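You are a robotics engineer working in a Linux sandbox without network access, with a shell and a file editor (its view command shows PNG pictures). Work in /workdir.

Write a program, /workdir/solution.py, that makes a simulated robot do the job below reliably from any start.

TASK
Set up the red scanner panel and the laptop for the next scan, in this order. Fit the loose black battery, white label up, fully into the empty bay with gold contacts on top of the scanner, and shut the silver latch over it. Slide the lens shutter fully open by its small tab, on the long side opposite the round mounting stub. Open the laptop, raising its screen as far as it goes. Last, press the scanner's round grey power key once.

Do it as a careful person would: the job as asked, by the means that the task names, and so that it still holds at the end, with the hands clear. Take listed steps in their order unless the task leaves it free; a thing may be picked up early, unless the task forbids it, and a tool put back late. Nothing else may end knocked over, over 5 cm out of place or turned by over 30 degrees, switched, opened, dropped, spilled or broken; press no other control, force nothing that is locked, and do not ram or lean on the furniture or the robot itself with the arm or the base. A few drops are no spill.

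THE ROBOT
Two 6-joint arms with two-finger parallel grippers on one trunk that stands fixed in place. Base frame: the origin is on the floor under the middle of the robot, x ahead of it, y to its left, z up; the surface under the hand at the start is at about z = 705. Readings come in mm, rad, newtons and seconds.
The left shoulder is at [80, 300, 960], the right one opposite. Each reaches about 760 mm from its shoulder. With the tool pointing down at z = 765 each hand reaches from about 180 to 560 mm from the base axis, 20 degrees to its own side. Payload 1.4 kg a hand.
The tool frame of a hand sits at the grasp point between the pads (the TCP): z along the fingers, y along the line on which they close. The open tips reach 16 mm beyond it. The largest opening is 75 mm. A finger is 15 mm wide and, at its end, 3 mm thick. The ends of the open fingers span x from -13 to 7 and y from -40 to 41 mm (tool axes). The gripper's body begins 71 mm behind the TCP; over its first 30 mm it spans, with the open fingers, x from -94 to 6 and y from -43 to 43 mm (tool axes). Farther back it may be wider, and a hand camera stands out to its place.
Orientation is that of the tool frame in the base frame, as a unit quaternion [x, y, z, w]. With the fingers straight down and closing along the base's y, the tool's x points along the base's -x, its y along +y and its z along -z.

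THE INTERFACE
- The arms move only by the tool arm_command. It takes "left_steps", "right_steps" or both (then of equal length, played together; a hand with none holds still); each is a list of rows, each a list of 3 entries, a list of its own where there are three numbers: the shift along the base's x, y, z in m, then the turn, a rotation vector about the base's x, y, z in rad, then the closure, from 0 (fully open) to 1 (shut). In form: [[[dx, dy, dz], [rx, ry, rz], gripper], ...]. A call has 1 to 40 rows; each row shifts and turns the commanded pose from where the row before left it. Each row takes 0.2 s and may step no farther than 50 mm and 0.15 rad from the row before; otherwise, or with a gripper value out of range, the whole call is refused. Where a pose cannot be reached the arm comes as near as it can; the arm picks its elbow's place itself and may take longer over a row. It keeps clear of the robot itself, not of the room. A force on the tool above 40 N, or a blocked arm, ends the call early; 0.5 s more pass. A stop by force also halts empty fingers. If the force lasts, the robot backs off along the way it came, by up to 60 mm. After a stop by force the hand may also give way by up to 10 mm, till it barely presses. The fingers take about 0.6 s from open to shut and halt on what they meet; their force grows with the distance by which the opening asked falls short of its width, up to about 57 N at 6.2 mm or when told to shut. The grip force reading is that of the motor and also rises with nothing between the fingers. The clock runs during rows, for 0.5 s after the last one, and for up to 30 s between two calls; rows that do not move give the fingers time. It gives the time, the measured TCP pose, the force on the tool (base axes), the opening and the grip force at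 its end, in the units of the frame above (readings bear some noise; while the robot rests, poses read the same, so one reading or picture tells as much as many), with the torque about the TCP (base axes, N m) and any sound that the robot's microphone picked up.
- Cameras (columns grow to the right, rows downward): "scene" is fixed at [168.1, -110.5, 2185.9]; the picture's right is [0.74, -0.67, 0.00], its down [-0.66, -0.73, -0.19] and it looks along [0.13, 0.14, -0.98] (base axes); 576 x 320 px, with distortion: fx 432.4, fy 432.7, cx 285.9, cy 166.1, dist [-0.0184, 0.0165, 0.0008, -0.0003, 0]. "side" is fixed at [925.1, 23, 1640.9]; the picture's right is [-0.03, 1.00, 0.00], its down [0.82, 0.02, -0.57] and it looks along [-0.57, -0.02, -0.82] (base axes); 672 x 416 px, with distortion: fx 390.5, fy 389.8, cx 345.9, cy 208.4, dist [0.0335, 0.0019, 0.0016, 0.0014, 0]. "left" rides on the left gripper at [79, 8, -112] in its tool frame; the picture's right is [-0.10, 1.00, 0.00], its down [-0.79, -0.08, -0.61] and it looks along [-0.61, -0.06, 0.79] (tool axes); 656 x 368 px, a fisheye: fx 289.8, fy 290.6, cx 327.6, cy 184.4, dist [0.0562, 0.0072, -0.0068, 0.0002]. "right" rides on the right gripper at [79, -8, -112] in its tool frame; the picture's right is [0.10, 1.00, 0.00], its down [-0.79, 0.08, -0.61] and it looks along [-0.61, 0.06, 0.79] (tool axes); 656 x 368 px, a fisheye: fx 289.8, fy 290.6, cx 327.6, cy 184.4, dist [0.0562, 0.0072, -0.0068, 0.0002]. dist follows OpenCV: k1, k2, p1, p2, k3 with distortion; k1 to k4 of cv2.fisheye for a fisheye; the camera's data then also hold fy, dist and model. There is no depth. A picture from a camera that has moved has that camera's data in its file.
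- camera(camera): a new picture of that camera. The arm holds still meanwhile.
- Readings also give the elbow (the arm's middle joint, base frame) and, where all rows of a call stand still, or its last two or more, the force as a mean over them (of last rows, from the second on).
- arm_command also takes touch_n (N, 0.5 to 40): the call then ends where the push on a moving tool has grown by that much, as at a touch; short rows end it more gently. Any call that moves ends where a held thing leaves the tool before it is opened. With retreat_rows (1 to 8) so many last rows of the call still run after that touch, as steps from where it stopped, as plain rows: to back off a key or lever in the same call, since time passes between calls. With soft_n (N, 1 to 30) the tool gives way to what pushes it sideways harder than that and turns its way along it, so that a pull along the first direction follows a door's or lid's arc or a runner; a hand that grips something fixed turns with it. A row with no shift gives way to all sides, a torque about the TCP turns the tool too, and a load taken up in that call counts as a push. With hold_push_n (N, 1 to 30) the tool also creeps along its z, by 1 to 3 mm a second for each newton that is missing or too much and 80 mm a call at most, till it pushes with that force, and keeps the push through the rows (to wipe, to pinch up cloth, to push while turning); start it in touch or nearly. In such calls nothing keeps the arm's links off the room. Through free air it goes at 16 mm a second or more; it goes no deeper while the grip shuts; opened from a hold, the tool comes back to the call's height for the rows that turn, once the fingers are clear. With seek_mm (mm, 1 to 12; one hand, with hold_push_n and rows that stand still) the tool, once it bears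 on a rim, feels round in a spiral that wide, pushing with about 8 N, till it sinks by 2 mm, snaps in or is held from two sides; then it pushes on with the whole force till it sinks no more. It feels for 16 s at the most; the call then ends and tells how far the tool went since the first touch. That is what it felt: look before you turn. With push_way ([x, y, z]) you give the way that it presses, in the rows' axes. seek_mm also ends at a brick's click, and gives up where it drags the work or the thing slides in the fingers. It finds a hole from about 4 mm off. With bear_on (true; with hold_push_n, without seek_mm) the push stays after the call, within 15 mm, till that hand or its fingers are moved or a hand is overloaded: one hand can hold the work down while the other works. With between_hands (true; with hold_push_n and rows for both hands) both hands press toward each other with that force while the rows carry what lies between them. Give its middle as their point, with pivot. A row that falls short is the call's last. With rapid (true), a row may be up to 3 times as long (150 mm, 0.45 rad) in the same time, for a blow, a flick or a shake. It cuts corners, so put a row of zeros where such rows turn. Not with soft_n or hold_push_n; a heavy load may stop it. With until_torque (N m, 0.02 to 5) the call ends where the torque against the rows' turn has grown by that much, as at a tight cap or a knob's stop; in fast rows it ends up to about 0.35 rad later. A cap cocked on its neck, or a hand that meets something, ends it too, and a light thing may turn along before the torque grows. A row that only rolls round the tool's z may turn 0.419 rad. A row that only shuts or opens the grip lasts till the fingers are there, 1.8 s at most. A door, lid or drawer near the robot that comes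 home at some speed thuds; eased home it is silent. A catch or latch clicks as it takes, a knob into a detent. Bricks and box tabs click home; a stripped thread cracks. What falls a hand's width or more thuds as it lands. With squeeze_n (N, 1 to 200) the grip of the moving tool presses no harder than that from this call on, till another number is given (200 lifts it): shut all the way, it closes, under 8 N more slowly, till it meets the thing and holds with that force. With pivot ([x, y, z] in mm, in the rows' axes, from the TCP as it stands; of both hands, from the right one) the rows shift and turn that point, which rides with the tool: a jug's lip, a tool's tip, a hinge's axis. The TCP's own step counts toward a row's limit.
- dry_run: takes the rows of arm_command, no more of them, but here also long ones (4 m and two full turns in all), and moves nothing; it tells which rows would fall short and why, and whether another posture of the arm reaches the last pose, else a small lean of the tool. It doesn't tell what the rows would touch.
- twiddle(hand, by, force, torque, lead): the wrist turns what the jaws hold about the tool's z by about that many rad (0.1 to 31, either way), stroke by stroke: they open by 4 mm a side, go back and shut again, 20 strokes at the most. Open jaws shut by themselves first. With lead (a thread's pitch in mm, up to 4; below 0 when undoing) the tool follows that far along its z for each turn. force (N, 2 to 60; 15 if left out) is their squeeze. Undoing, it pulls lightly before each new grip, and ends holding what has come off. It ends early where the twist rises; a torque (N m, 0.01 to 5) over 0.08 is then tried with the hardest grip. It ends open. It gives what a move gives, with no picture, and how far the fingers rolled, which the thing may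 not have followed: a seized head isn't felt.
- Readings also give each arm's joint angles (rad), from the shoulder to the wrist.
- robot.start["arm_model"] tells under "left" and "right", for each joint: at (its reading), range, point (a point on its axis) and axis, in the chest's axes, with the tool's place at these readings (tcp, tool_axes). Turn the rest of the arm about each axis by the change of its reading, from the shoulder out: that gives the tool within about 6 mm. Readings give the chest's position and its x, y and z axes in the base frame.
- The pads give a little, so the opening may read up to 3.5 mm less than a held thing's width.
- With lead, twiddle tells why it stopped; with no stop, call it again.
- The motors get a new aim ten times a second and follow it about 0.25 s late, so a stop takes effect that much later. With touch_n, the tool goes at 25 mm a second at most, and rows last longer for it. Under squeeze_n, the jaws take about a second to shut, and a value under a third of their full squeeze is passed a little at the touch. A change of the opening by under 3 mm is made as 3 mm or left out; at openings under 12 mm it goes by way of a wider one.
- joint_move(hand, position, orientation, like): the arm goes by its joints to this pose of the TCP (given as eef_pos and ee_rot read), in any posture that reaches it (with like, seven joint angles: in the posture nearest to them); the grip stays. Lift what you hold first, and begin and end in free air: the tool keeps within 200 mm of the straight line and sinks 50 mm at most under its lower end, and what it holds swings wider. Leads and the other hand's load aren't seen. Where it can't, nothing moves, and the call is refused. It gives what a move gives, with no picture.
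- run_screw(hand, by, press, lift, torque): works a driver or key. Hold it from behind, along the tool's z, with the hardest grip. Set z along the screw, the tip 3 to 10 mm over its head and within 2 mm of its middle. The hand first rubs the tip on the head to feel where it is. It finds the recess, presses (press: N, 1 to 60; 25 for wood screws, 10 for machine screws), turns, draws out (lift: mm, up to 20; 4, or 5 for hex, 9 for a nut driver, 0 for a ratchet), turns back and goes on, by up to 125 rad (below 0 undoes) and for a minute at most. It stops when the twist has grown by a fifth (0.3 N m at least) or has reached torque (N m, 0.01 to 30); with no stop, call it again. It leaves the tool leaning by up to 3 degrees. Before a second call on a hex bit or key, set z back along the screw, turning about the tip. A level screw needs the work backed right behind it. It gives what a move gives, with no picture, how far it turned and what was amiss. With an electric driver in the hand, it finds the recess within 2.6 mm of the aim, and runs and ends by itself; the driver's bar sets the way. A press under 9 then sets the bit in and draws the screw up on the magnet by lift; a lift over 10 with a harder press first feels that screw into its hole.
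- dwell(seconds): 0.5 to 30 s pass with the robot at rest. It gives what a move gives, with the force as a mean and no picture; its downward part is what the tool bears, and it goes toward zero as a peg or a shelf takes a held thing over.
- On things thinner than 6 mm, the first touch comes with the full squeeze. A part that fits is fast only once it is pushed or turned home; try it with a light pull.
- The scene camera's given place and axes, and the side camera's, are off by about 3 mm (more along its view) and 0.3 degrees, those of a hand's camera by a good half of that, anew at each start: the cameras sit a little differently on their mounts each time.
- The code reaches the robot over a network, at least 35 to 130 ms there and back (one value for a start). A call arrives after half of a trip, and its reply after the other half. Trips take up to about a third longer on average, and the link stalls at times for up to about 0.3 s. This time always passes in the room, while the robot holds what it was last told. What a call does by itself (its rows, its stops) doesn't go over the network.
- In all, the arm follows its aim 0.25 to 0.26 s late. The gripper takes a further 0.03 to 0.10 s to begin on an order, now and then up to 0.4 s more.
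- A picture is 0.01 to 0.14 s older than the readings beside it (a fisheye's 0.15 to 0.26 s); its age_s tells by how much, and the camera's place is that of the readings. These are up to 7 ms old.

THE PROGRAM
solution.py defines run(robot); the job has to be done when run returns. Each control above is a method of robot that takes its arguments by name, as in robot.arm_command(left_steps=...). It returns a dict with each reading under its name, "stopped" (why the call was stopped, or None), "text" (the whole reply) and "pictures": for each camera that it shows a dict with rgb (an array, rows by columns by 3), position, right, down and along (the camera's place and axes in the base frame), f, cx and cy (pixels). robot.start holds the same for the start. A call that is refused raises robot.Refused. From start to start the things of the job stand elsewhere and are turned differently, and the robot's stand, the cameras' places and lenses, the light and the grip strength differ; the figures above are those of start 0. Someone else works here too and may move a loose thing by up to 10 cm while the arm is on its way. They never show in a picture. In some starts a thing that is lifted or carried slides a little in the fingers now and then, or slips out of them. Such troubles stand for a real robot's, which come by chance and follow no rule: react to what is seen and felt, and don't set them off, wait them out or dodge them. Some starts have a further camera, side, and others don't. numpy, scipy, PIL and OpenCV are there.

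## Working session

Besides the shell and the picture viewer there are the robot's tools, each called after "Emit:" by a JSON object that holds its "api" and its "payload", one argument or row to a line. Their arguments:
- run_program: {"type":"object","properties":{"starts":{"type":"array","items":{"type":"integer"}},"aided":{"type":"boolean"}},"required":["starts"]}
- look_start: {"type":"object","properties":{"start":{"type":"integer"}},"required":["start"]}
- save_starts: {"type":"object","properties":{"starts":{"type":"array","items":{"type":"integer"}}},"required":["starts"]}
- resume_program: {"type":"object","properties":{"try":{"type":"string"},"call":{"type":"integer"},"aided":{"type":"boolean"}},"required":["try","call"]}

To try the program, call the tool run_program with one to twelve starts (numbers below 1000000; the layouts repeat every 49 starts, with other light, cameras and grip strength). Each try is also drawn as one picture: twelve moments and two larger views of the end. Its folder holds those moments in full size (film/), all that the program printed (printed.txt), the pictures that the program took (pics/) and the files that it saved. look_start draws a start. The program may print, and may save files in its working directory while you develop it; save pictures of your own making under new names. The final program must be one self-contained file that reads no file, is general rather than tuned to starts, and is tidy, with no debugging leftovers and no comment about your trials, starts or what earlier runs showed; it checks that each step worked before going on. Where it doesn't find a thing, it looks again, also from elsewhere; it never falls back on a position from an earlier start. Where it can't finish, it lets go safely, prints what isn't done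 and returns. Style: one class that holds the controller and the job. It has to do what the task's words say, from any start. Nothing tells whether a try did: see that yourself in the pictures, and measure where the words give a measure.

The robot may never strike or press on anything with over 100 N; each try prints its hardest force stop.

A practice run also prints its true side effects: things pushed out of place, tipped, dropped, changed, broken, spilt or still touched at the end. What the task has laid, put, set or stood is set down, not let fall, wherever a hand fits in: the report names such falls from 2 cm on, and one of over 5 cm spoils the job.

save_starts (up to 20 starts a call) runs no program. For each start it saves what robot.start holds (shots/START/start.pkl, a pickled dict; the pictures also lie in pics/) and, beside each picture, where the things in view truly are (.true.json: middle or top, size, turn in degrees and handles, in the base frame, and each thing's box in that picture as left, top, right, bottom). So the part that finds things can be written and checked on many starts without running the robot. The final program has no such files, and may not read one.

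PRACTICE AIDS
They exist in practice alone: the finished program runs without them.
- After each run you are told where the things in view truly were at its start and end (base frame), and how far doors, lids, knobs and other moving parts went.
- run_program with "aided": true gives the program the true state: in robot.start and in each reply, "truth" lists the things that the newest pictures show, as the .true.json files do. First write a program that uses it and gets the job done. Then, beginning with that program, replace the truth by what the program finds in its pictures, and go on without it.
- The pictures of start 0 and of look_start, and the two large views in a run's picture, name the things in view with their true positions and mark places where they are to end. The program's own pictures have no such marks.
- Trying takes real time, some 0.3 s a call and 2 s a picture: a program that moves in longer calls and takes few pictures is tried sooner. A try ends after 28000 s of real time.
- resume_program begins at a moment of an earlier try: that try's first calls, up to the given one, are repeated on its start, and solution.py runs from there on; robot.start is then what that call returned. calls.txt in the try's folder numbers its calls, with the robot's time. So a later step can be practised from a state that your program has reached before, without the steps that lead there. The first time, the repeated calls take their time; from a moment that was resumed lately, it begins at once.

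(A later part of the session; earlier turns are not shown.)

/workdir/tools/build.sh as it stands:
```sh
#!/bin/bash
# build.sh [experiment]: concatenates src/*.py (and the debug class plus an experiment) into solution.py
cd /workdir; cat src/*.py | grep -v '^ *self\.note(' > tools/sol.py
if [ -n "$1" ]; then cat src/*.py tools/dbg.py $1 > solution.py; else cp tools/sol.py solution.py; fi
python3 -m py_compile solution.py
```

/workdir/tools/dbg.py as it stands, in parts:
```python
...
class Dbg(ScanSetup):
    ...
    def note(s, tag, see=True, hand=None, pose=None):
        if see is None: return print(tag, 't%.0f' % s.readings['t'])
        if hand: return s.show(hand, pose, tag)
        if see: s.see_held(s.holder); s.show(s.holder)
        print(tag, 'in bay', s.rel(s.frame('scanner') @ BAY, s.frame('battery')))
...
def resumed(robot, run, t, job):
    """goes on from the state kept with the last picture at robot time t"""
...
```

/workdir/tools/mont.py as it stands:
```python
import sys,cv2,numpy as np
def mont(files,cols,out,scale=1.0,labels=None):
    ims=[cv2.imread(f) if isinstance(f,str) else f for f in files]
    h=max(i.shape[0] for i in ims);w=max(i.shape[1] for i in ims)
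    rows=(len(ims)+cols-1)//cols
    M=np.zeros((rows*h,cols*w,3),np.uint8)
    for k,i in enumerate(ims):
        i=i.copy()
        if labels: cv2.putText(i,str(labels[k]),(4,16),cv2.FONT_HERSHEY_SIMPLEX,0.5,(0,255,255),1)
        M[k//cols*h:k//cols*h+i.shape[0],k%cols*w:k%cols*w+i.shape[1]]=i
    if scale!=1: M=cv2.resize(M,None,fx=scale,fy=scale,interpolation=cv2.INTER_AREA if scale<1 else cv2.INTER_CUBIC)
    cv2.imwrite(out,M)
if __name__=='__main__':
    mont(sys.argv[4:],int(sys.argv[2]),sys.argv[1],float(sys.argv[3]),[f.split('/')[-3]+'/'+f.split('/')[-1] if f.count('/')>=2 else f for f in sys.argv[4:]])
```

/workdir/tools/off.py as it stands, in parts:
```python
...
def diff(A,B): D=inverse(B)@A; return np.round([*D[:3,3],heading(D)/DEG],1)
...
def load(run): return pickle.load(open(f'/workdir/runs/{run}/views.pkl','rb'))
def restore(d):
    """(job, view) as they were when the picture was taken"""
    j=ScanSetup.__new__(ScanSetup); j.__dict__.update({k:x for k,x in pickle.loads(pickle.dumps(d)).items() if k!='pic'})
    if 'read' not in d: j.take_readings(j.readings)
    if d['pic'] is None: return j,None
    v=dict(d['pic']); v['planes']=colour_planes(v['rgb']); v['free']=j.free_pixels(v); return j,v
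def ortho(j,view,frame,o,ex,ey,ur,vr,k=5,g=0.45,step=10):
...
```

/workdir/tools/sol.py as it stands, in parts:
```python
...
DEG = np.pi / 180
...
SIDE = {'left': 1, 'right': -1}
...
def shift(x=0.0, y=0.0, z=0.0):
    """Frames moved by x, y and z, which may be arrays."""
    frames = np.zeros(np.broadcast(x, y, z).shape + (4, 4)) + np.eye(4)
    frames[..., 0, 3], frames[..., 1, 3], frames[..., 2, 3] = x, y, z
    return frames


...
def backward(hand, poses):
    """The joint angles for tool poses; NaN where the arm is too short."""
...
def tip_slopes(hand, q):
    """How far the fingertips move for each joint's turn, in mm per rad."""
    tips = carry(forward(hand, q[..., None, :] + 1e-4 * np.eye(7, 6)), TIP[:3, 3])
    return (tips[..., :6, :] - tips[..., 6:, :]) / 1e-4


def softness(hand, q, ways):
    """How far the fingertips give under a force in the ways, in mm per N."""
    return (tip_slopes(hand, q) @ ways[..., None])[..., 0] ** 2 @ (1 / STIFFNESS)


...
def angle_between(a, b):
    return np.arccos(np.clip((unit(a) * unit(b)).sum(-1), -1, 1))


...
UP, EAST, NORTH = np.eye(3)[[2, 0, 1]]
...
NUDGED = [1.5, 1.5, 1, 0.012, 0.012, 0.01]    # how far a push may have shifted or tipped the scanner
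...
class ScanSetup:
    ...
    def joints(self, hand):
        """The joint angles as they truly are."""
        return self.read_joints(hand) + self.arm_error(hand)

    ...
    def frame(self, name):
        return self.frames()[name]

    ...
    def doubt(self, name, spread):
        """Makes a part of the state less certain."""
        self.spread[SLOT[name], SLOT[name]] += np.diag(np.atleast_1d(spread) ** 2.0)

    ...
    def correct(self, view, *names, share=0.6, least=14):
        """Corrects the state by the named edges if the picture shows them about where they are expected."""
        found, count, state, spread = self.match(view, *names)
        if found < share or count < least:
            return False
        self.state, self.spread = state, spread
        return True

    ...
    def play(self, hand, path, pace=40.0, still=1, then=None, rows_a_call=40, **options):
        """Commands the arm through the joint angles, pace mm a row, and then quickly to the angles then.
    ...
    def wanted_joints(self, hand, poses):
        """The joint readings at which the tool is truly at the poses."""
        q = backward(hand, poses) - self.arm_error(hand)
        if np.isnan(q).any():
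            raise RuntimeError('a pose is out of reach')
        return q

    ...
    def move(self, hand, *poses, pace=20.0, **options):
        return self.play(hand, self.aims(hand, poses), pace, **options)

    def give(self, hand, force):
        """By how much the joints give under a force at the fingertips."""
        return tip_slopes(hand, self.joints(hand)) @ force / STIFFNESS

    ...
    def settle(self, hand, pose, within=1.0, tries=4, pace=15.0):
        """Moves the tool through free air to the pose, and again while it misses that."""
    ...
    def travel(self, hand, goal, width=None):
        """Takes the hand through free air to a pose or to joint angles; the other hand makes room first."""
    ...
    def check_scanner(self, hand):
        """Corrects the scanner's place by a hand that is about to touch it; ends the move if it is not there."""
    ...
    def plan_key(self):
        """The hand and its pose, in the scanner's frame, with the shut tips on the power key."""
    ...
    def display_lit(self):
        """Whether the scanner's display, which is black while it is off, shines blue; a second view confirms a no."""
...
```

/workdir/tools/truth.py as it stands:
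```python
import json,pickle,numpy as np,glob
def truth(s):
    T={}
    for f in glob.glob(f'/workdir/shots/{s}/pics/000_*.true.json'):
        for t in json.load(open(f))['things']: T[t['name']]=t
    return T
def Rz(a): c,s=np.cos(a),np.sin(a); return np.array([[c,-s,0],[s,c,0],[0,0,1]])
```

```bash
cd /workdir && for r in 028_start145 028_start127 028_start132 027_start67 027_start108 027_start96; do tools/pr $r 200 | grep "^key\|^display\|HEARD.*click\|runs" | tail -8; done; cat tools/off.py | head -80
```

```text
/workdir/runs/028_start145
  HEARD 193.1 click
key l t365 err [-0.  -0.3  9. ] [ 0.2 -0.   0.3] F [-6.6, 1.5, 1.2] w 0.0 38.9
  HEARD 367.5 click
key l t368 err [-1.9  2.2 18.6] [ 0.1  1.3 -0.3] F [-1.4, 0.5, -3.3] w 0.0 38.5
display 72 [0.16 0.18 0.47] t376
/workdir/runs/028_start127
  HEARD 193.7 click
key r t349 err [-1.8 -1.2  4.7] [-0.1  0.8 -0.2] F [-7.8, -3.7, 1.4] w 0.0 29.1
  HEARD 351.2 click
key r t351 err [-3.6 -3.7 10.5] [-1.4  1.8  0. ] F [-2.2, -1.3, -4.5] w 0.0 28.9
display 72 [0.11 0.12 0.25] t355
/workdir/runs/028_start132
  HEARD 181.5 click
key l t331 err [ 0.6 -0.3  9.4] [-0.1 -0.   0.1] F [4.9, -3.1, -0.9] w 0.0 40.9
  HEARD 333.1 click
key l t333 err [-5.6  3.2 18.8] [ 1.4  1.9 -0.4] F [7.2, -4.1, -0.5] w 0.0 40.9
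display 66 [0.09 0.13 0.23] t341
/workdir/runs/027_start67
  HEARD 208.1 click
key l t391 err [-0.4 -0.1  6.9] [ 0.1  0.2 -0.1] F [-4.3, 1.7, 2.0] w 0.0 40.3
  HEARD 393.3 click
key l t393 err [ 0.5 -0.   5.6] [ 0.  -0.1 -0. ] F [1.7, -0.7, -2.6] w 0.0 40.4
display [0.17 0.2  0.43] t396
/workdir/runs/027_start108
  HEARD 123.3 click
key l t391 err [ 0.2 -0.8  7.2] [-0.1  0.  -0.2] F [-0.8, 0.7, 0.1] w 0.0 44.8
  HEARD 393.7 click
key l t394 err [0.4 2.6 7.1] [0.4 0.2 0.3] F [-0.5, -1.7, -2.3] w 0.0 44.1
display [0.12 0.13 0.32] t398
key l t406 err [-0.2  0.3  2.5] [ 0.   0.3 -0.1] F [7.0, -3.8, -4.0] w 0.0 38.4
display [0.02 0.02 0.05] t410
display [-0. -0.  0.] t417
key l t430 err [ 0.4 -1.   8.3] [ 0.1 -0.2 -0. ] F [-2.9, 1.7, 1.7] w 0.0 38.2
  HEARD 432.6 click
key l t433 err [-0.   1.9  0.5] [ 0.4 -0.3  0.1] F [12.8, -5.5, -0.9] w 0.0 38.9
display [-0.    0.07  0.13] t436
display [0.   0.09 0.11] t438
import sys,pickle,time; sys.path.insert(0,'/workdir/tools')
from sol import *
import sol
from truth import truth
from mont import mont
class Fake:
    def __init__(s,start): s.start=start; s.pics=dict(start['pictures'])
    def camera(s,camera): return {'pictures':{camera:s.pics[camera]}}
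def shot(s): return ScanSetup(Fake(pickle.load(open(f'/workdir/shots/{s}/start.pkl','rb'))))
def true_frames(T):
    if not isinstance(T,dict): T=truth(T)
    P=lambda t:shift(*t['centre'][:2],TABLE)@turn('z',t['yaw']*DEG)
    return dict(scanner=P(T['red scanner panel']),battery=P(T['battery pack']),laptop=P(T['laptop'])@shift(30.3,137.65))
def diff(A,B): D=inverse(B)@A; return np.round([*D[:3,3],heading(D)/DEG],1)
def draw(j,view,names,k=1,g=0.6,crop=None):
    im=cv2.resize((255*(view['rgb'][...,::-1]/255.)**g*(0.75+0.25*view['free'][...,None])).astype(np.uint8),None,fx=k,fy=k,interpolation=cv2.INTER_CUBIC)
    for n in names:
        e,px,nn,sc=j.visible_edges(view,EDGES[n],j.state)
        if not len(e): continue
        off,c=find_edges(view,e['colour'],px,nn,np.full(len(e),2.5))
        for p,o,cc in zip(px,off,c): cv2.circle(im,np.int32(np.round(((p+.5)*k-.5)*8)).tolist(),9,(0,255,0) if cc>0.035 and abs(o)<1.5 else (255,80,0),-1,cv2.LINE_AA,3)
    return im
def load(run): return pickle.load(open(f'/workdir/runs/{run}/views.pkl','rb'))
def restore(d):
    """(job, view) as they were when the picture was taken"""
    j=ScanSetup.__new__(ScanSetup); j.__dict__.update({k:x for k,x in pickle.loads(pickle.dumps(d)).items() if k!='pic'})
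    if 'read' not in d: j.take_readings(j.readings)
    if d['pic'] is None: return j,None
    v=dict(d['pic']); v['planes']=colour_planes(v['rgb']); v['free']=j.free_pixels(v); return j,v
def ortho(j,view,frame,o,ex,ey,ur,vr,k=5,g=0.45,step=10):
    us=np.arange(ur[0],ur[1],1/k); vs=np.arange(vr[1],vr[0],-1/k); U,W=np.meshgrid(us,vs)
    P=np.array(o,float)+U[...,None]*np.array(ex,float)+W[...,None]*np.array(ey,float)
    im=cv2.remap(view['rgb'],project(view,carry(inverse(j.camera_frame(view))@frame,P.reshape(-1,3))).reshape(U.shape+(2,)).astype(np.float32),None,cv2.INTER_CUBIC)
    im=im[...,::-1].astype(np.float32); im=(255*np.clip(im/max(np.percentile(im,97),1),0,1)**g).astype(np.uint8).copy()
    for u in range(int(np.ceil(ur[0]/step))*step,int(ur[1]),step):
        x=int((u-ur[0])*k); cv2.putText(im,str(u),(x-10,im.shape[0]-4),0,0.35,(255,0,0))
        for w in range(int(np.ceil(vr[0]/step))*step,int(vr[1]),step): cv2.circle(im,(x,int((vr[1]-w)*k)),1,(0,255,0),-1)
    for w in range(int(np.ceil(vr[0]/step))*step,int(vr[1]),step): cv2.putText(im,str(w),(0,int((vr[1]-w)*k)+3),0,0.35,(255,0,0))
    return im
```

```bash
cd /workdir
cat > exp/e14.py <<'E'
def run(robot): resumed(robot, '028_start134', 219.1, job)
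def job(j):
    hand, pose = j.plan_key()
    j.closure[hand] = 1.0
    for hold, lift, pace in ((0, 80, 16), (0, 80, 16), (0, 80, 16), (2, 80, 16), (2, 80, 16), (4, 80, 16), (4, 80, 16), (7, 80, 16), (7, 80, 16), (0, 40, 8), (0, 40, 8)):
        j.travel(hand, j.frame('scanner') @ shift(z=45) @ pose, 0)
        j.check_scanner(hand)
        j.settle(hand, j.frame('scanner') @ shift(z=22) @ pose, 1.5, 3)
        j.heard = ''
        j.check_scanner(hand)
        down = j.frame('scanner') @ shift(z=-2) @ pose
        j.settle(hand, shift(z=10) @ down, 1.5, 3)
        j.note('key hold %d lift %d' % (hold, lift), False, hand, down)
        aims = j.aims(hand, [down])
        rise = np.diff(j.wanted_joints(hand, shift(z=np.array([0, lift])) @ down), axis=0)[0]
        t = j.readings['t']
        j.play(hand, aims + [aims[-1] + j.give(hand, -3 * UP)], pace, still=hold, then=aims[-1] + rise)
        j.note('key %.1f s' % (j.readings['t'] - t), False, hand, down)
        j.doubt('scanner', NUDGED)
        j.move(hand, shift(z=50) @ down)
        print('LIT', j.display_lit())
E
tools/build.sh exp/e14.py
```

```text
(no output)
```

Emit:
{"api": "resume_program", "payload": {
  "try": "028_start134",
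  "call": 169
}}

```text
start 134: the program ran to its end; ended at 378 s after 143 calls; force stops 0; side effects: none; picture: runs/029_start134/film.png
truly, at the start (base frame, mm): red scanner panel middle [603.0, -156.0, 755.0], turned 162.0 degrees; battery latch middle [598.0, -210.0, 811.0], turned to 90.0 degrees (shut 0.0, open 90.0); lens shutter middle [488.0, -105.0, 742.0], slid to 0.0 (shut 0.0, open 34.0); laptop lid middle [410.0, 287.0, 815.0], turned to 30.0 degrees (shut 0.0, open 110.0); scanner power key middle [678.0, -52.0, 775.0], slid to -0.0 (shut 0.0, open 2.0); laptop space key middle [354.0, 248.0, 738.0], slid to -0.0 (shut 0.0, open 2.0); laptop middle [382.0, 264.0, 725.0], turned 3.0 degrees; laptop enter key middle [490.0, 292.0, 738.0], slid to -0.0 (shut 0.0, open 2.0); battery pack middle [350.0, -150.0, 720.0], turned 0.0 degrees; laptop power key middle [584.0, 384.0, 738.0], slid to -0.0 (shut 0.0, open 2.0); keyboard enter key middle [481.0, 575.0, 807.0], slid to -0.0 (shut 0.0, open 2.0); keyboard middle [407.0, 588.0, 798.0], turned 0.0 degrees; scanner scan key middle [666.0, -90.0, 775.0], slid to -0.0 (shut 0.0, open 2.0); computer mouse middle [651.0, 563.0, 802.0], turned 8.0 degrees; monitor middle [461.0, 769.0, 1022.0], turned -10.0 degrees
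truly, at the end (base frame, mm): red scanner panel middle [604.0, -158.0, 754.0], turned 162.0 degrees; battery latch middle [622.0, -254.0, 807.0], turned to 0.0 degrees (shut 0.0, open 90.0); lens shutter middle [478.0, -138.0, 745.0], slid to 34.0 (shut 0.0, open 34.0); laptop lid middle [401.0, 492.0, 848.0], turned to 129.9 degrees (shut 0.0, open 110.0); scanner power key middle [680.0, -55.0, 776.0], slid to -0.0 (shut 0.0, open 2.0); scanner scan key middle [668.0, -93.0, 775.0], slid to -0.0 (shut 0.0, open 2.0); battery pack middle [615.0, -272.0, 785.0], turned 162.0 degrees; monitor middle [461.0, 769.0, 1022.0], turned -10.0 degrees; keyboard middle [407.0, 588.0, 798.0], turned 0.0 degrees; laptop escape key middle [234.0, 338.0, 738.0], slid to -0.0 (shut 0.0, open 2.0); keyboard enter key middle [481.0, 575.0, 807.0], slid to -0.0 (shut 0.0, open 2.0); laptop space key middle [354.0, 248.0, 738.0], slid to -0.0 (shut 0.0, open 2.0); video cord middle [292.0, 816.0, 790.0]; laptop middle [381.0, 264.0, 725.0], turned 3.0 degrees
truly, parts that move: battery latch turns from 0 (shut) to 90 (open) degrees: 90 at the start, -0 to 90 on the way, 0 at the end; lens shutter slides from 0 (shut) to 34 (open) mm: 0 at the start, 0 to 34 on the way, 34 at the end; laptop lid turns from 0 (shut) to 110 (open) degrees: 30 at the start, 30 to 130 on the way, 129.9 at the end; scanner power key slides from 0 (shut) to 2 (open) mm: -0 at the start, -0 to -0 on the way, -0 at the end; laptop space key slides from 0 (shut) to 2 (open) mm: -0 at the start, -0 to -0 on the way, -0 at the end; laptop enter key slides from 0 (shut) to 2 (open) mm: -0 at the start, -0 to -0 on the way, -0 at the end; laptop power key slides from 0 (shut) to 2 (open) mm: -0 at the start,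 -0 to -0 on the way, -0 at the end; keyboard enter key slides from 0 (shut) to 2 (open) mm: -0 at the start, -0 to -0 on the way, -0 at the end
```

```bash
cd /workdir && tools/pr 029_start134 140 | grep -v "  see"
```

```text
/workdir/runs/029_start134
key hold 0 lift 80 r t227 err [-0.6 -1.8  7.5] [-0.   0.4 -0.2] F [-3.5, -1.1, 0.5] w 0.0 40.6
  HEARD 228.9 click
key 2.0 s r t229 err [-3.4 -0.8 56.5] [-1.   1.8 -0.1] F [12.6, 4.7, -1.5] w 0.0 39.8
display 72 [0.12 0.13 0.27] t232
LIT True
key hold 0 lift 80 r t240 err [-1.9 -2.4  7. ] [-0.2  0.8 -0.2] F [-4.0, -0.5, -1.4] w 0.0 39.7
  HEARD 241.6 click
key 2.0 s r t242 err [-2.6  2.  59.7] [-0.6  1.   0.4] F [-6.4, -2.3, -1.1] w 0.0 40.3
display 72 [0.   0.03 0.3 ] t244
display 71 [0.   0.01 0.01] t246
LIT False
key hold 0 lift 80 r t255 err [-0.1  0.5 10.4] [ 0.1 -0.1 -0. ] F [-4.9, -2.2, 1.4] w 0.0 40.3
  HEARD 256.6 click
key 1.8 s r t257 err [-1.1 -3.2 55.6] [-1.2  1.8  0.2] F [11.7, 4.7, -1.5] w 0.0 39.9
display 72 [0.12 0.14 0.27] t259
LIT True
key hold 2 lift 80 r t267 err [ 0.6  0.7 11.9] [-0.1  0.   0. ] F [6.3, 2.1, -0.2] w 0.0 40.3
  HEARD 269.7 click
key 2.4 s r t270 err [-2.5 -1.6 50.1] [-0.6  2.1 -0.2] F [5.4, 2.2, -3.0] w 0.0 40.0
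display 72 [0.12 0.14 0.29] t272
LIT True
key hold 2 lift 80 r t282 err [-0.1  0.2  7.6] [-0.   0.1 -0.1] F [8.5, 3.0, -1.7] w 0.0 39.9
  HEARD 284.2 click
key 2.4 s r t284 err [-4.  -1.2 64.7] [-0.5  1.2  0.1] F [1.0, -0.5, -2.0] w 0.0 40.4
display 72 [0.   0.03 0.29] t287
display 70 [0.   0.01 0.01] t289
LIT False
key hold 4 lift 80 r t299 err [ 1.3  0.  11.8] [ 0.1 -0.1 -0.1] F [2.0, 0.8, 0.1] w 0.0 40.4
  HEARD 301.7 click
key 2.8 s r t302 err [-3.9 -2.5 56.1] [-1.   1.7  0.3] F [-3.9, -1.7, -1.5] w 0.0 40.4
display 72 [0.   0.02 0.28] t304
display 70 [0.   0.   0.01] t307
LIT False
key hold 4 lift 80 r t316 err [ 0.7  1.3 10.8] [-0.  -0.2  0.3] F [-4.7, -1.4, -0.3] w 0.0 40.3
  HEARD 318.6 click
key 2.8 s r t319 err [-2.8 -2.2 55.2] [-0.6  1.7 -0.3] F [-5.8, -2.0, -1.8] w 0.0 40.1
display 72 [0.12 0.14 0.28] t321
LIT True
key hold 7 lift 80 r t329 err [-0.4  0.7  7.5] [-0.1  0.5  0. ] F [-8.3, -3.2, 1.4] w 0.0 40.2
  HEARD 332.5 click
key 3.2 s r t332 err [-1.7 -2.6 57.7] [-0.5  1.7  0.2] F [1.8, 1.2, -3.4] w 0.0 39.8
display 72 [0.12 0.13 0.27] t335
LIT True
key hold 7 lift 80 r t344 err [ 0.2  1.1 11.4] [-0.1 -0.  -0. ] F [-3.2, -1.7, 0.2] w 0.0 40.7
  HEARD 347.5 click
key 3.4 s r t348 err [-4.2 -2.  56.2] [-0.3  1.9  0.1] F [-0.8, -0.6, -3.1] w 0.0 40.6
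display 72 [0.   0.02 0.28] t350
display 71 [0.   0.01 0.01] t352
LIT False
key hold 0 lift 40 r t361 err [-1.4  1.6  7. ] [-0.1  0.1  0.2] F [-6.1, -2.8, 2.0] w 0.0 40.2
  HEARD 363.1 click
key 2.4 s r t363 err [-3.1 -3.7 15.7] [-0.6  2.  -0.3] F [-5.0, -1.2, -1.6] w 0.0 40.1
display 72 [0.11 0.14 0.27] t366
LIT True
key hold 0 lift 40 r t372 err [ 0.2 -0.2  8.7] [ 0.  -0.2 -0.1] F [-1.4, -0.4, 1.3] w 0.0 40.1
  HEARD 374.1 click
key 2.2 s r t374 err [-5.7  0.7 13.4] [-0.8  2.   0.5] F [10.4, 3.5, -3.9] w 0.0 39.7
display 72 [0.11 0.13 0.28] t377
LIT True
```

```bash
cd /workdir && tools/py <<'E'
V=load('029_start134')
ims=[]
ts=[232,244,259,272,287,304,321,335,350,366,377]
for t in ts:
    d=min([d for d in V if d['pic'] is not None],key=lambda d:abs(d['readings']['t']-t))
    j,v=restore(d); j.correct(v,'scanner')
    im=ortho(j,v,j.frame('scanner'),(0,0,71),(0,1,0),(-1,0,0),(-140,50),(15,70),k=2.6,g=0.7,step=500)
    cv2.putText(im,'%d t%.1f'%(len(ims)+1,d['readings']['t']),(3,14),0,0.5,(0,255,255))
    ims.append(im)
ims.append(ims[0]*0)
cv2.imwrite('v/a.png',np.vstack([np.hstack(ims[i:i+2]) for i in range(0,12,2)]))
E
```

```text
(no output)
```

View /workdir/v/a.png

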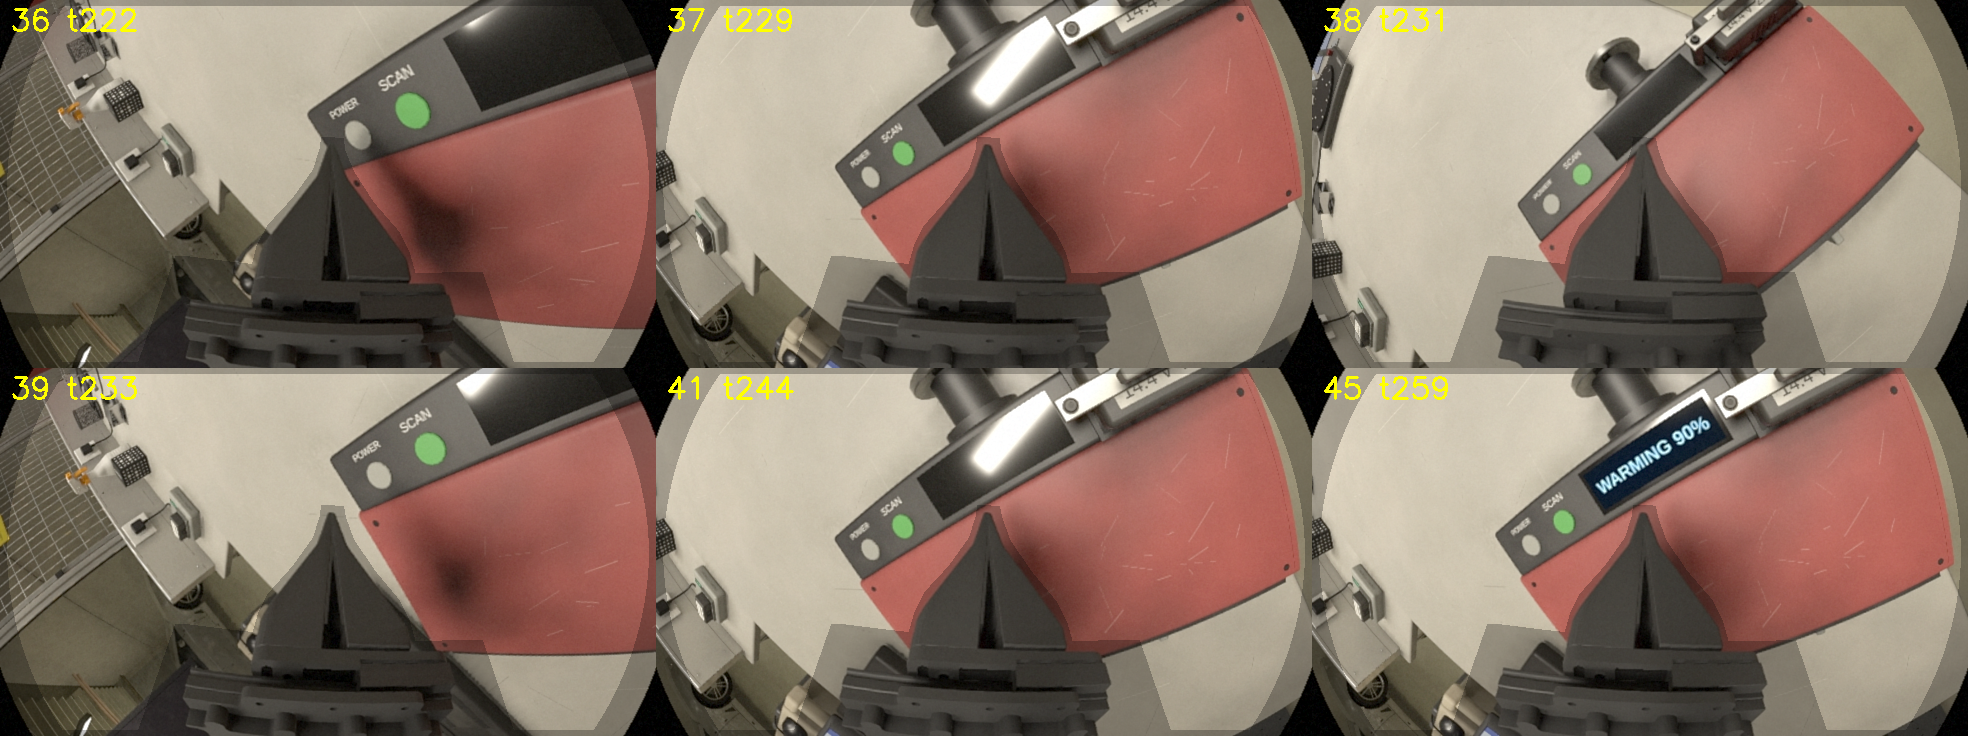

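```bash
cd /workdir && cat tools/py; ls -la v/a.png; ls -lat v | head -5
```

```text
#!/bin/bash
# runs stdin as a python script with tools/ importable and off.* imported
cd /workdir/tools; (echo "from off import *"; cat) | exec python3 - "$@"
-rw-r--r-- 1 agent agent 2058801 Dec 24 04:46 v/a.png
total 62932
drwxr-xr-x 11 agent agent     4096 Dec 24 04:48 ..
-rw-r--r--  1 agent agent  2058801 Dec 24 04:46 a.png
-rw-r--r--  1 agent agent  1292464 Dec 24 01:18 b.png
-rw-r--r--  1 agent agent   337760 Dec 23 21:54 d.png
```

```bash
cd /workdir && tools/py <<'E'
V=load('029_start134')
ims=[]
ts=[232,244,259,272,287,304,321,335,350,366,377]
for t in ts:
    d=min([d for d in V if d['pic'] is not None],key=lambda d:abs(d['readings']['t']-t))
    j,v=restore(d); j.correct(v,'scanner')
    im=ortho(j,v,j.frame('scanner'),(0,0,71),(0,1,0),(-1,0,0),(-140,50),(15,70),k=2.6,g=0.7,step=500)
    cv2.putText(im,'%d t%.1f'%(len(ims)+1,d['readings']['t']),(3,14),0,0.5,(0,255,255))
    ims.append(im)
ims.append(ims[0]*0)
print(cv2.imwrite('/workdir/v/a.png',np.vstack([np.hstack(ims[i:i+2]) for i in range(0,12,2)])))
E
```

```text
True
```

View /workdir/v/a.png

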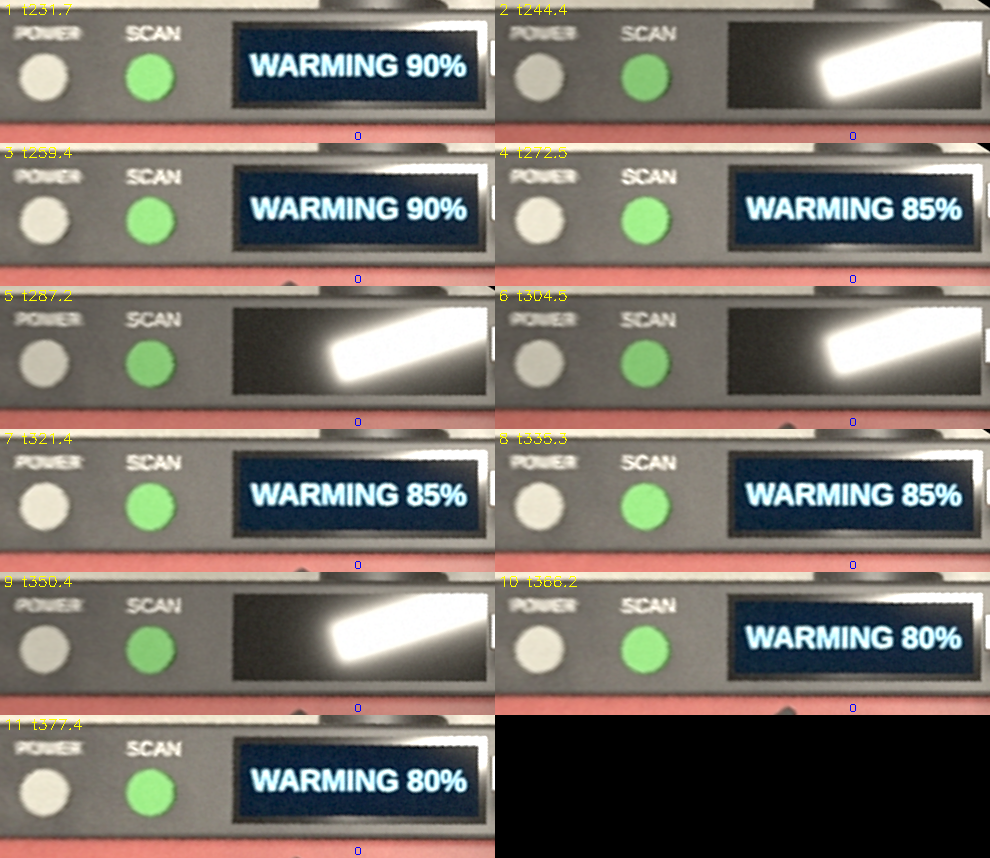

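```bash
cd /workdir && for r in $(ls runs | grep "^01[6-9]\|^02[0-7]"); do o=$(tools/pr $r 130 | grep -i -A3 "^key\|^display" | grep -i "^key\|^display\|HEARD\|lit" | sed 's/\[ */[/g; s/  */ /g' | cut -c1-95 | head -14); [ -n "$o" ] && echo "== $r" && echo "$o"; done | head -150
```

```text
== 018_start0
key l t301 err [0.4 -1.4 6.4] [-0.2 -0.1 0.1] F [1.9, -2.4, 0.7] w 0.0 39.2
 HEARD 302.2 click
key l t302 err [-0.1 0.5 -1.1] [0.1 -0.1 -0.2] F [-0.5, -1.9, 4.3] w 0.0 39.3
key l t304 err [0.2 1.4 -2.6] [0.3 -0.2 -0.3] F [1.4, -1.0, 12.6] w 0.0 39.4
== 019_start14
key l t217 err [-0.3 -0.1 7.2] [-0. 0.1 0. ] F [-0.2, 0.5, 1.4] w 0.0 37.4
 HEARD 218.4 click
key l t218 err [0.6 0.6 -1. ] [-0. 0. 0.1] F [-0.3, 0.2, 4.5] w 0.0 37.1
key l t220 err [0.6 0.7 -1.4] [-0. -0. 0.2] F [1.6, -0.5, 9.7] w 0.0 37.2
display [-0. 0. 0.08] t225
== 019_start2
key r t459 err [-0.1 0.5 8.8] [0.1 -0.1 0.5] F [-0.2, -0.5, 1.9] w 0.0 39.0
 HEARD 460.5 click
key r t460 err [0.3 -0.3 -1.2] [-0.1 0.1 -0.3] F [-4.8, -2.8, 2.8] w 0.0 39.4
key r t462 err [0. -0.5 -1.9] [-0. 0.1 -0.3] F [-0.8, -0.1, 9.2] w 0.0 39.5
display [-0. -0. 0.01] t466
display [-0. 0. 0.01] t467
display [-0. 0. 0.01] t469
== 019_start25
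key r t390 err [0.1 -0.1 9.1] [0.1 -0.2 0.1] F [0.1, 0.4, 1.3] w 0.0 40.6
 HEARD 391.4 click
key r t391 err [-1.9 -0.7 1.5] [-0.1 0.4 0.1] F [-6.4, -4.1, 3.0] w 0.0 40.7
key r t392 err [-1.6 -0.8 0.5] [-0.3 0.4 0.1] F [-1.3, -0.6, 8.0] w 0.0 40.6
display [0.09 0.11 0.27] t396
== 019_start3
key l t296 err [2.4 -2.1 9.2] [-0.4 -0.3 0.4] F [-1.1, 1.0, -0.1] w 0.0 43.7
 HEARD 297.3 click
key l t297 err [1.9 -0.7 -1.2] [-0.1 -0.3 -0.3] F [0.2, -0.5, 4.3] w 0.0 43.8
key l t298 err [2.2 -0.6 -1.7] [-0. -0.4 -0.3] F [3.1, -1.8, 8.7] w 0.0 43.6
display [0.11 0.15 0.28] t303
== 020_start14
key l t218 err [0.1 0. 2.2] [-0.3 0.3 0.2] F [-0.3, 0.3, 1.7] w 0.0 37.5
key l t220 err [0.1 0.4 0.2] [-0.2 0.3 0.3] F [0.6, -0.9, 2.3] w 0.0 38.0
 HEARD 220.8 click
key l t221 err [-0.1 0.4 -0.8] [-0.3 0.2 0.3] F [-0.1, -0.4, 2.5] w 0.0 37.0
heard: click
key l t222 err [-0.2 0.1 -1.7] [-0.2 0.2 0.3] F [0.1, 0.1, 3.4] w 0.0 37.3
key l t223 err [-0.2 -0.2 -1.7] [-0.3 0.3 0.2] F [0.1, -0.4, 4.8] w 0.0 37.5
display [-0. 0. 0.08] t229
key l t237 err [0.2 -0.1 3.5] [0.1 0. -0.3] F [-1.6, 0.5, 0.9] w 0.0 37.7
key l t238 err [1.3 0.3 1.8] [0.2 -0.1 0.1] F [0.4, 0.3, 1.4] w 0.0 37.9
key l t240 err [1.5 0.1 0.9] [0.2 -0.2 0. ] F [0.0, 0.5, 2.2] w 0.0 37.9
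 HEARD 240.8 click
key l t241 err [1.9 0.4 -0.7] [0.2 -0.2 -0. ] F [-0.5, -0.1, 1.8] w 0.0 38.0
heard: click
== 021_start17
key l t312 err [-1.4 -1.3 6. ] [0. 0.3 -0.1] F [-12.0, 4.0, 0.5] w 0.0 37.5
 HEARD 314.8 click
key l t315 err [1.3 1.2 -0.6] [-0.2 0. 0.1] F [8.4, -3.1, -4.6] w 0.0 38.5
display [0.14 0.18 0.43] t323
== 021_start29
key r t426 err [0.1 -1. 8.2] [0.3 0. -0.3] F [-8.1, -4.1, 2.5] w 0.0 39.2
key r t428 err [-0.9 2.1 5.2] [-0.2 0.1 0.6] F [8.3, 3.8, -3.8] w 0.0 39.4
key r t431 err [0.7 -2.6 9.8] [0.1 -0.2 -0.4] F [7.7, 3.4, -3.0] w 0.0 39.5
key r t434 err [-0.2 2.1 10.5] [-0.2 0.2 0.2] F [8.9, 2.3, -2.8] w 0.0 39.5
display [-0. 0. 0.04] t442
display [-0. 0. 0.] t444
key l t498 err [-0.3 -0.4 6.9] [-0.1 -0. -0.1] F [9.2, -4.9, -3.5] w 0.0 39.8
key l t501 err [-0.1 -0. 7.2] [0.1 0.1 0.2] F [5.2, -2.5, -1.9] w 0.0 38.9
key l t504 err [-0.2 -0.4 9.4] [0.1 -0.2 -0.3] F [3.4, -1.7, -2.5] w 0.0 39.5
key l t507 err [-0. 0.4 12.5] [-0.1 0. 0.1] F [6.5, -3.1, -3.2] w 0.0 39.1
display [-0.01 -0. -0. ] t509
display [-0.01 -0.01 0. ] t516
key r t548 err [-0.1 0.3 8.3] [0.1 0.2 -0.2] F [-0.2, -0.4, 2.3] w 0.0 38.9
key r t551 err [-0.9 -1.3 2.9] [-0.2 0.3 0.1] F [8.4, 3.1, -3.5] w 0.0 39.8
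== 022_start1
key r t358 err [0.7 0.4 7.6] [0.1 0. -0.2] F [-5.7, -2.8, 1.5] w 0.0 39.5
 HEARD 360.4 click
key r t360 err [-1.2 -0.8 8.7] [-0.1 0.3 0.1] F [0.1, 0.1, -2.6] w 0.0 40.2
display [0.11 0.13 0.25] t363
== 022_start2
key r t354 err [0.2 0.8 9. ] [0.1 -0.2 0. ] F [-0.6, -0.6, 1.5] w 0.0 39.9
 HEARD 356.0 click
key r t356 err [-2.1 -2. 7.7] [-0.3 0.8 -0.2] F [7.3, 3.9, -1.0] w 0.0 39.2
display [0.12 0.13 0.29] t359
== 022_start22
key l t334 err [1.3 -0.8 8.4] [-0.1 0.1 0.1] F [-3.3, 4.5, -0.2] w 0.0 0.0
 HEARD 336.7 click
key l t337 err [-1.3 1.7 5.8] [0.3 0.1 -0.2] F [0.8, -0.2, -1.5] w 0.0 0.0
display [0.11 0.14 0.22] t340
== 022_start38
key r t314 err [-0.8 -0.4 7.4] [0.2 0.3 0. ] F [2.8, 1.7, -0.5] w 0.0 36.6
 HEARD 316.8 click
key r t317 err [-3.2 -1.5 10.3] [-0.4 0.4 0.1] F [0.8, -0.5, -3.2] w 0.0 36.4
display [0.12 0.14 0.23] t321
== 022_start5
key r t373 err [0.7 0. 9. ] [0.1 0.1 0.1] F [-0.1, -0.2, 1.7] w 0.0 39.8
 HEARD 375.3 click
key r t375 err [1.1 0.8 10.4] [0.1 -0.3 -0.1] F [-0.9, 0.0, -1.7] w 0.0 39.5
display [0.13 0.14 0.23] t379
== 026_start34
key r t387 err [0.4 0.7 6.5] [0.1 -0.2 -0.2] F [5.8, 3.6, -2.0] w 0.0 40.3
key r t390 err [-0.5 -1.6 10.7] [-0.1 0. 0. ] F [1.0, 1.2, -1.7] w 0.0 40.8
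 HEARD 392.9 click
key r t393 err [-0.2 1. 10.8] [-0. 0. 0.] F [-1.1, -0.7, -2.4] w 0.0 40.8
display [0.11 0.12 0.25] t396
== 026_start5
key r t282 err [0.7 0.5 8.9] [0.1 -0.1 0.2] F [-0.6, 0.5, 2.3] w 0.0 39.5
 HEARD 284.2 click
key r t284 err [2.8 0.5 12.2] [0.1 -0.3 -0.4] F [1.2, -0.1, -2.0] w 0.0 38.8
display [0.13 0.14 0.25] t288
== 027_start108
key l t391 err [0.2 -0.8 7.2] [-0.1 0. -0.2] F [-0.8, 0.7, 0.1] w 0.0 44.8
 HEARD 393.7 click
key l t394 err [0.4 2.6 7.1] [0.4 0.2 0.3] F [-0.5, -1.7, -2.3] w 0.0 44.1
display [0.12 0.13 0.32] t398
== 027_start67
key l t391 err [-0.4 -0.1 6.9] [0.1 0.2 -0.1] F [-4.3, 1.7, 2.0] w 0.0 40.3
 HEARD 393.3 click
key l t393 err [0.5 -0. 5.6] [0. -0.1 -0. ] F [1.7, -0.7, -2.6] w 0.0 40.4
display [0.17 0.2 0.43] t396
== 027_start78
key r t412 err [-2.6 2.5 4. ] [-0.2 0.6 0.4] F [-14.3, -6.0, 4.6] w 0.0 36.6
 HEARD 414.3 click
key r t414 err [0.6 -0.9 1.1] [-0. -0.1 -0. ] F [13.8, 6.3, -6.1] w 0.0 37.1
display [0.01 0.07 0.25] t418
display [-0. 0. 0.01] t420
key r t431 err [-0.4 -0.1 6.7] [0. -0.1 0.3] F [-2.8, -1.7, 2.1] w 0.0 36.5
 HEARD 433.0 click
key r t433 err [0.1 0.5 3.3] [-0. 0.6 -0.3] F [2.2, 0.5, -2.4] w 0.0 36.4
display [-0. 0. 0.01] t442
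display [-0. 0. 0.01] t443
key r t457 err [-0.4 -0.9 6.7] [-0.2 0.2 0.1] F [-6.8, -2.6, 1.1] w 0.0 36.7
 HEARD 459.7 click
key r t460 err [1.9 1.7 0.8] [0.5 -0.4 -0.2] F [7.3, 2.2, -5.3] w 0.0 36.7
 HEARD 461.1 click
== 027_start96
key l t377 err [0.5 1.7 6. ] [0.2 0.2 0. ] F [-3.8, 1.1, 0.8] w 0.0 38.3
 HEARD 379.2 click, click
key l t379 err [-1.5 -0.7 4.2] [0.2 -0. 0.2] F [6.9, -3.1, -3.6] w 0.0 38.6
display [0.01 0.02 0.05] t382
display [-0.01 -0. -0. ] t390
key l t404 err [0.3 0.1 7.7] [0. -0.1 -0. ] F [1.4, -0.9, -0.6] w 0.0 38.8
 HEARD 406.5 click, click
key l t406 err [-0.2 0.3 2.5] [0. 0.3 -0.1] F [7.0, -3.8, -4.0] w 0.0 38.4
display [0.02 0.02 0.05] t410
display [-0. -0. 0.] t417
key l t430 err [0.4 -1. 8.3] [0.1 -0.2 -0. ] F [-2.9, 1.7, 1.7] w 0.0 38.2
 HEARD 432.6 click
key l t433 err [-0. 1.9 0.5] [0.4 -0.3 0.1] F [12.8, -5.5, -0.9] w 0.0 38.9
display [-0. 0.07 0.13] t436
```

```bash
cd /workdir && cat exp/e13.py | head -40; tools/pr 020_start14 150 | grep -v "  see" | head -60; ls runs/020_start14/pics | wc -l
```

```text
def run(robot): guarded(robot, job)
def job(j):
    j.survey()
    j.calibrate('right'); j.calibrate('left'); j.park('left')
    Dbg.park=lambda s, hand: None
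    for q in ([0,0.46,1.63,1.045,1.57,0],[0,0.75,1.3,0.0,1.57,0]):
        j.travel('right', np.array(q))
        arm=arm_frames('right',j.joints('right'))
        for towards,d,pt in ((NORTH,(330,),arm[2]@shift(z=60)),(NORTH+EAST*0.8,(330,),arm[2]@shift(z=60)),(NORTH,(420,),arm[1]@shift(z=80))):
            try:
                P=carry(pt,[0,0,0]); turns=leaning((40,60,80,100),15)
                poses=at(P)@turns@at(-carry(CAMERA,d[0]*unit(np.array([0,-0.3,1]))))
                eyes=carry(poses,CAMERA[:3,3])
                sc=j.rate('left',poses[:,None],75,margin=25)-60*angle_between(eyes-P,towards)
                j.travel('left',poses[sc.argmax()]); j.look('left'); print('eye',eyes[sc.argmax()]-P)
            except RuntimeError as e: print(e)
        ScanSetup.park(j,'left')
        j.look('scene'); j.look('side')
/workdir/runs/020_start14
key l t218 err [0.1 0.  2.2] [-0.3  0.3  0.2] F [-0.3, 0.3, 1.7] w 0.0 37.5
chest axes: [[1.0, 0.0, 0.0], [0.0, 1.0, 0.0], [0.0, 0.0, 1.0]]
[('scanner power key', {'centre': [371.0, 237.0, 775.0], 'moves': 'slides', 'axis': [0.0, 0.0, -1.0], 'now': -0.0, 'shut_open': [0.0, 2.0]})]
key l t220 err [0.1 0.4 0.2] [-0.2  0.3  0.3] F [0.6, -0.9, 2.3] w 0.0 38.0
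chest axes: [[1.0, 0.0, 0.0], [0.0, 1.0, 0.0], [0.0, 0.0, 1.0]]
[('scanner power key', {'centre': [371.0, 237.0, 775.0], 'moves': 'slides', 'axis': [0.0, 0.0, -1.0], 'now': -0.0, 'shut_open': [0.0, 2.0]})]
  HEARD 220.8 click
key l t221 err [-0.1  0.4 -0.8] [-0.3  0.2  0.3] F [-0.1, -0.4, 2.5] w 0.0 37.0
heard: click
[('scanner power key', {'centre': [371.0, 237.0, 775.0], 'moves': 'slides', 'axis': [0.0, 0.0, -1.0], 'now': 0.8, 'shut_open': [0.0, 2.0]})]
key l t222 err [-0.2  0.1 -1.7] [-0.2  0.2  0.3] F [0.1, 0.1, 3.4] w 0.0 37.3
chest axes: [[1.0, 0.0, 0.0], [0.0, 1.0, 0.0], [0.0, 0.0, 1.0]]
[('scanner power key', {'centre': [371.0, 237.0, 774.0], 'moves': 'slides', 'axis': [0.0, 0.0, -1.0], 'now': 1.5, 'shut_open': [0.0, 2.0]})]
key l t223 err [-0.2 -0.2 -1.7] [-0.3  0.3  0.2] F [0.1, -0.4, 4.8] w 0.0 37.5
chest axes: [[1.0, 0.0, 0.0], [0.0, 1.0, 0.0], [0.0, 0.0, 1.0]]
[('scanner power key', {'centre': [371.0, 237.0, 774.0], 'moves': 'slides', 'axis': [0.0, 0.0, -1.0], 'now': 1.5, 'shut_open': [0.0, 2.0]})]
display [-0.    0.    0.08] t229
True
[('scanner power key', {'centre': [371.0, 237.0, 775.0], 'moves': 'slides', 'axis': [0.0, 0.0, -1.0], 'now': -0.0, 'shut_open': [0.0, 2.0]}), ('laptop
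['red scanner panel', 'battery latch', 'lens shutter', 'laptop lid', 'scanner power key', 'scanner scan key', 'battery pack', 'laptop space key', 'lap
{'name': 'red scanner panel', 'centre': [427.0, 122.0, 755.0], 'size': [241.0, 320.0, 100.0], 'yaw': -136.0, 'tilt': 0, 'foot_top_z': [705.0, 804.0]}
key l t237 err [ 0.2 -0.1  3.5] [ 0.1  0.  -0.3] F [-1.6, 0.5, 0.9] w 0.0 37.7
chest axes: [[1.0, 0.0, 0.0], [0.0, 1.0, 0.0], [0.0, 0.0, 1.0]]
[('scanner power key', {'centre': [371.0, 237.0, 775.0], 'moves': 'slides', 'axis': [0.0, 0.0, -1.0], 'now': -0.0, 'shut_open': [0.0, 2.0]}), ('laptop
key l t238 err [1.3 0.3 1.8] [ 0.2 -0.1  0.1] F [0.4, 0.3, 1.4] w 0.0 37.9
chest axes: [[1.0, 0.0, 0.0], [0.0, 1.0, 0.0], [0.0, 0.0, 1.0]]
[('scanner power key', {'centre': [371.0, 237.0, 775.0], 'moves': 'slides', 'axis': [0.0, 0.0, -1.0], 'now': -0.0, 'shut_open': [0.0, 2.0]}), ('laptop
key l t240 err [1.5 0.1 0.9] [ 0.2 -0.2  0. ] F [0.0, 0.5, 2.2] w 0.0 37.9
chest axes: [[1.0, 0.0, 0.0], [0.0, 1.0, 0.0], [0.0, 0.0, 1.0]]
[('scanner power key', {'centre': [371.0, 237.0, 775.0], 'moves': 'slides', 'axis': [0.0, 0.0, -1.0], 'now': -0.0, 'shut_open': [0.0, 2.0]}), ('laptop
  HEARD 240.8 click
key l t241 err [ 1.9  0.4 -0.7] [ 0.2 -0.2 -0. ] F [-0.5, -0.1, 1.8] w 0.0 38.0
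heard: click
[('scanner power key', {'centre': [371.0, 237.0, 775.0], 'moves': 'slides', 'axis': [0.0, 0.0, -1.0], 'now': 0.7, 'shut_open': [0.0, 2.0]}), ('laptop 
key l t242 err [ 1.8  0.4 -1.9] [ 0.2 -0.1 -0. ] F [-1.4, 0.0, 3.1] w 0.0 37.6
chest axes: [[1.0, 0.0, 0.0], [0.0, 1.0, 0.0], [0.0, 0.0, 1.0]]
[('scanner power key', {'centre': [371.0, 237.0, 774.0], 'moves': 'slides', 'axis': [0.0, 0.0, -1.0], 'now': 1.5, 'shut_open': [0.0, 2.0]}), ('laptop 
display [0.1  0.13 0.23] t247
True
[('scanner power key', {'centre': [371.0, 237.0, 775.0], 'moves': 'slides', 'axis': [0.0, 0.0, -1.0], 'now': -0.0, 'shut_open': [0.0, 2.0]}), ('laptop
['red scanner panel', 'battery latch', 'lens shutter', 'laptop lid', 'scanner power key', 'scanner scan key', 'battery pack', 'laptop space key', 'lap
{'name': 'red scanner panel', 'centre': [427.0, 122.0, 755.0], 'size': [241.0, 320.0, 100.0], 'yaw': -136.0, 'tilt': 0, 'foot_top_z': [705.0, 804.0]}
52
```

```bash
cd /workdir && tools/py <<'E'
V=load('020_start14')
ims=[]
for i,d in enumerate(V):
    if d['pic'] is None or d['pic']['name'] not in SIDE: continue
    t=d['readings']['t']
    if t<215: continue
    j,v=restore(d); j.correct(v,'scanner')
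    im=ortho(j,v,j.frame('scanner'),(0,0,71),(0,1,0),(-1,0,0),(-140,50),(15,70),k=2.0,g=0.7,step=500)
    cv2.putText(im,'%d t%.1f'%(i,t),(3,14),0,0.5,(0,255,255))
    ims.append(im)
while len(ims)%3: ims.append(ims[0]*0)
print(cv2.imwrite('/workdir/v/a.png',np.vstack([np.hstack(ims[i:i+3]) for i in range(0,len(ims),3)])))
E
```

```text
True
```

View /workdir/v/a.png

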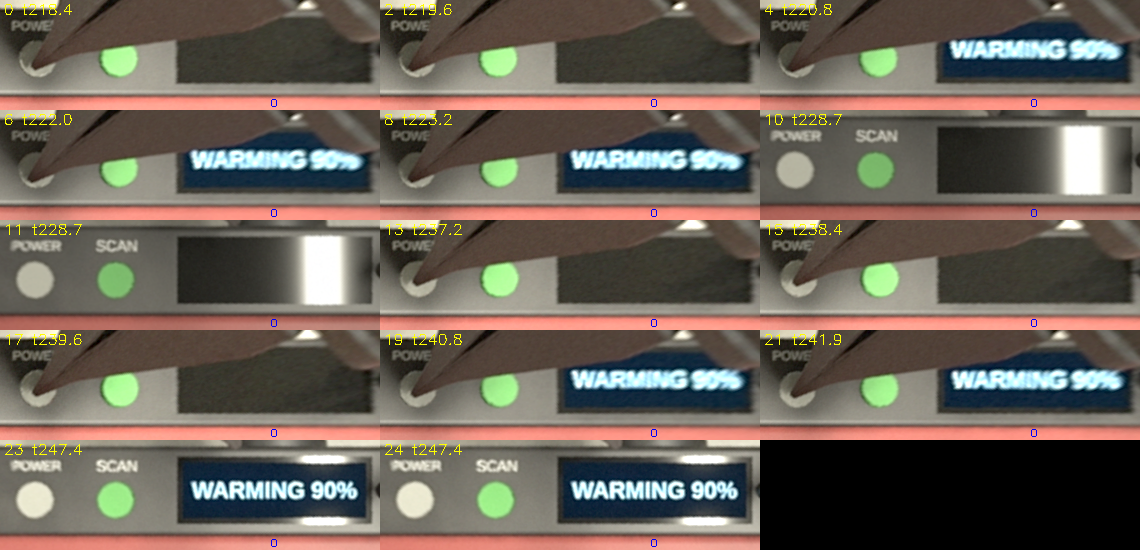

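```bash
cd /workdir && cat > exp/e14.py <<'E'
def run(robot): resumed(robot, '028_start134', 219.1, job)
def job(j):
    hand, pose = j.plan_key()
    print('lean', angle_between(pose[:3, 2], -UP) / DEG, 'slopes', tip_slopes(hand, backward(hand, j.frame('scanner') @ pose)).round(0))
    j.closure[hand] = 1.0
    for force, hold in ((3, 0), (3, 2), (3, 4), (6, 0), (6, 2), (6, 4)) * 2 + ((6, 15), (3, 15)):
        j.travel(hand, j.frame('scanner') @ shift(z=45) @ pose, 0)
        j.check_scanner(hand)
        j.settle(hand, j.frame('scanner') @ shift(z=22) @ pose, 1.5, 3)
        j.heard = ''
        j.check_scanner(hand)
        down = j.frame('scanner') @ shift(z=-2) @ pose
        j.settle(hand, shift(z=10) @ down, 1.5, 3)
        j.note('key hold %d force %d' % (hold, force), False, hand, down)
        aims = j.aims(hand, [down])
        up = j.give(hand, UP)
        t = j.readings['t']
        j.play(hand, aims + [aims[-1] - force * up], 8, still=hold, then=aims[-1] + 50 * up / softness(hand, j.joints(hand), UP))
        j.note('key %.1f s' % (j.readings['t'] - t), False, hand, down)
        j.doubt('scanner', NUDGED)
        j.move(hand, shift(z=50) @ down)
        print('LIT', j.display_lit())
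E
tools/build.sh exp/e14.py
```

```text
(no output)
```

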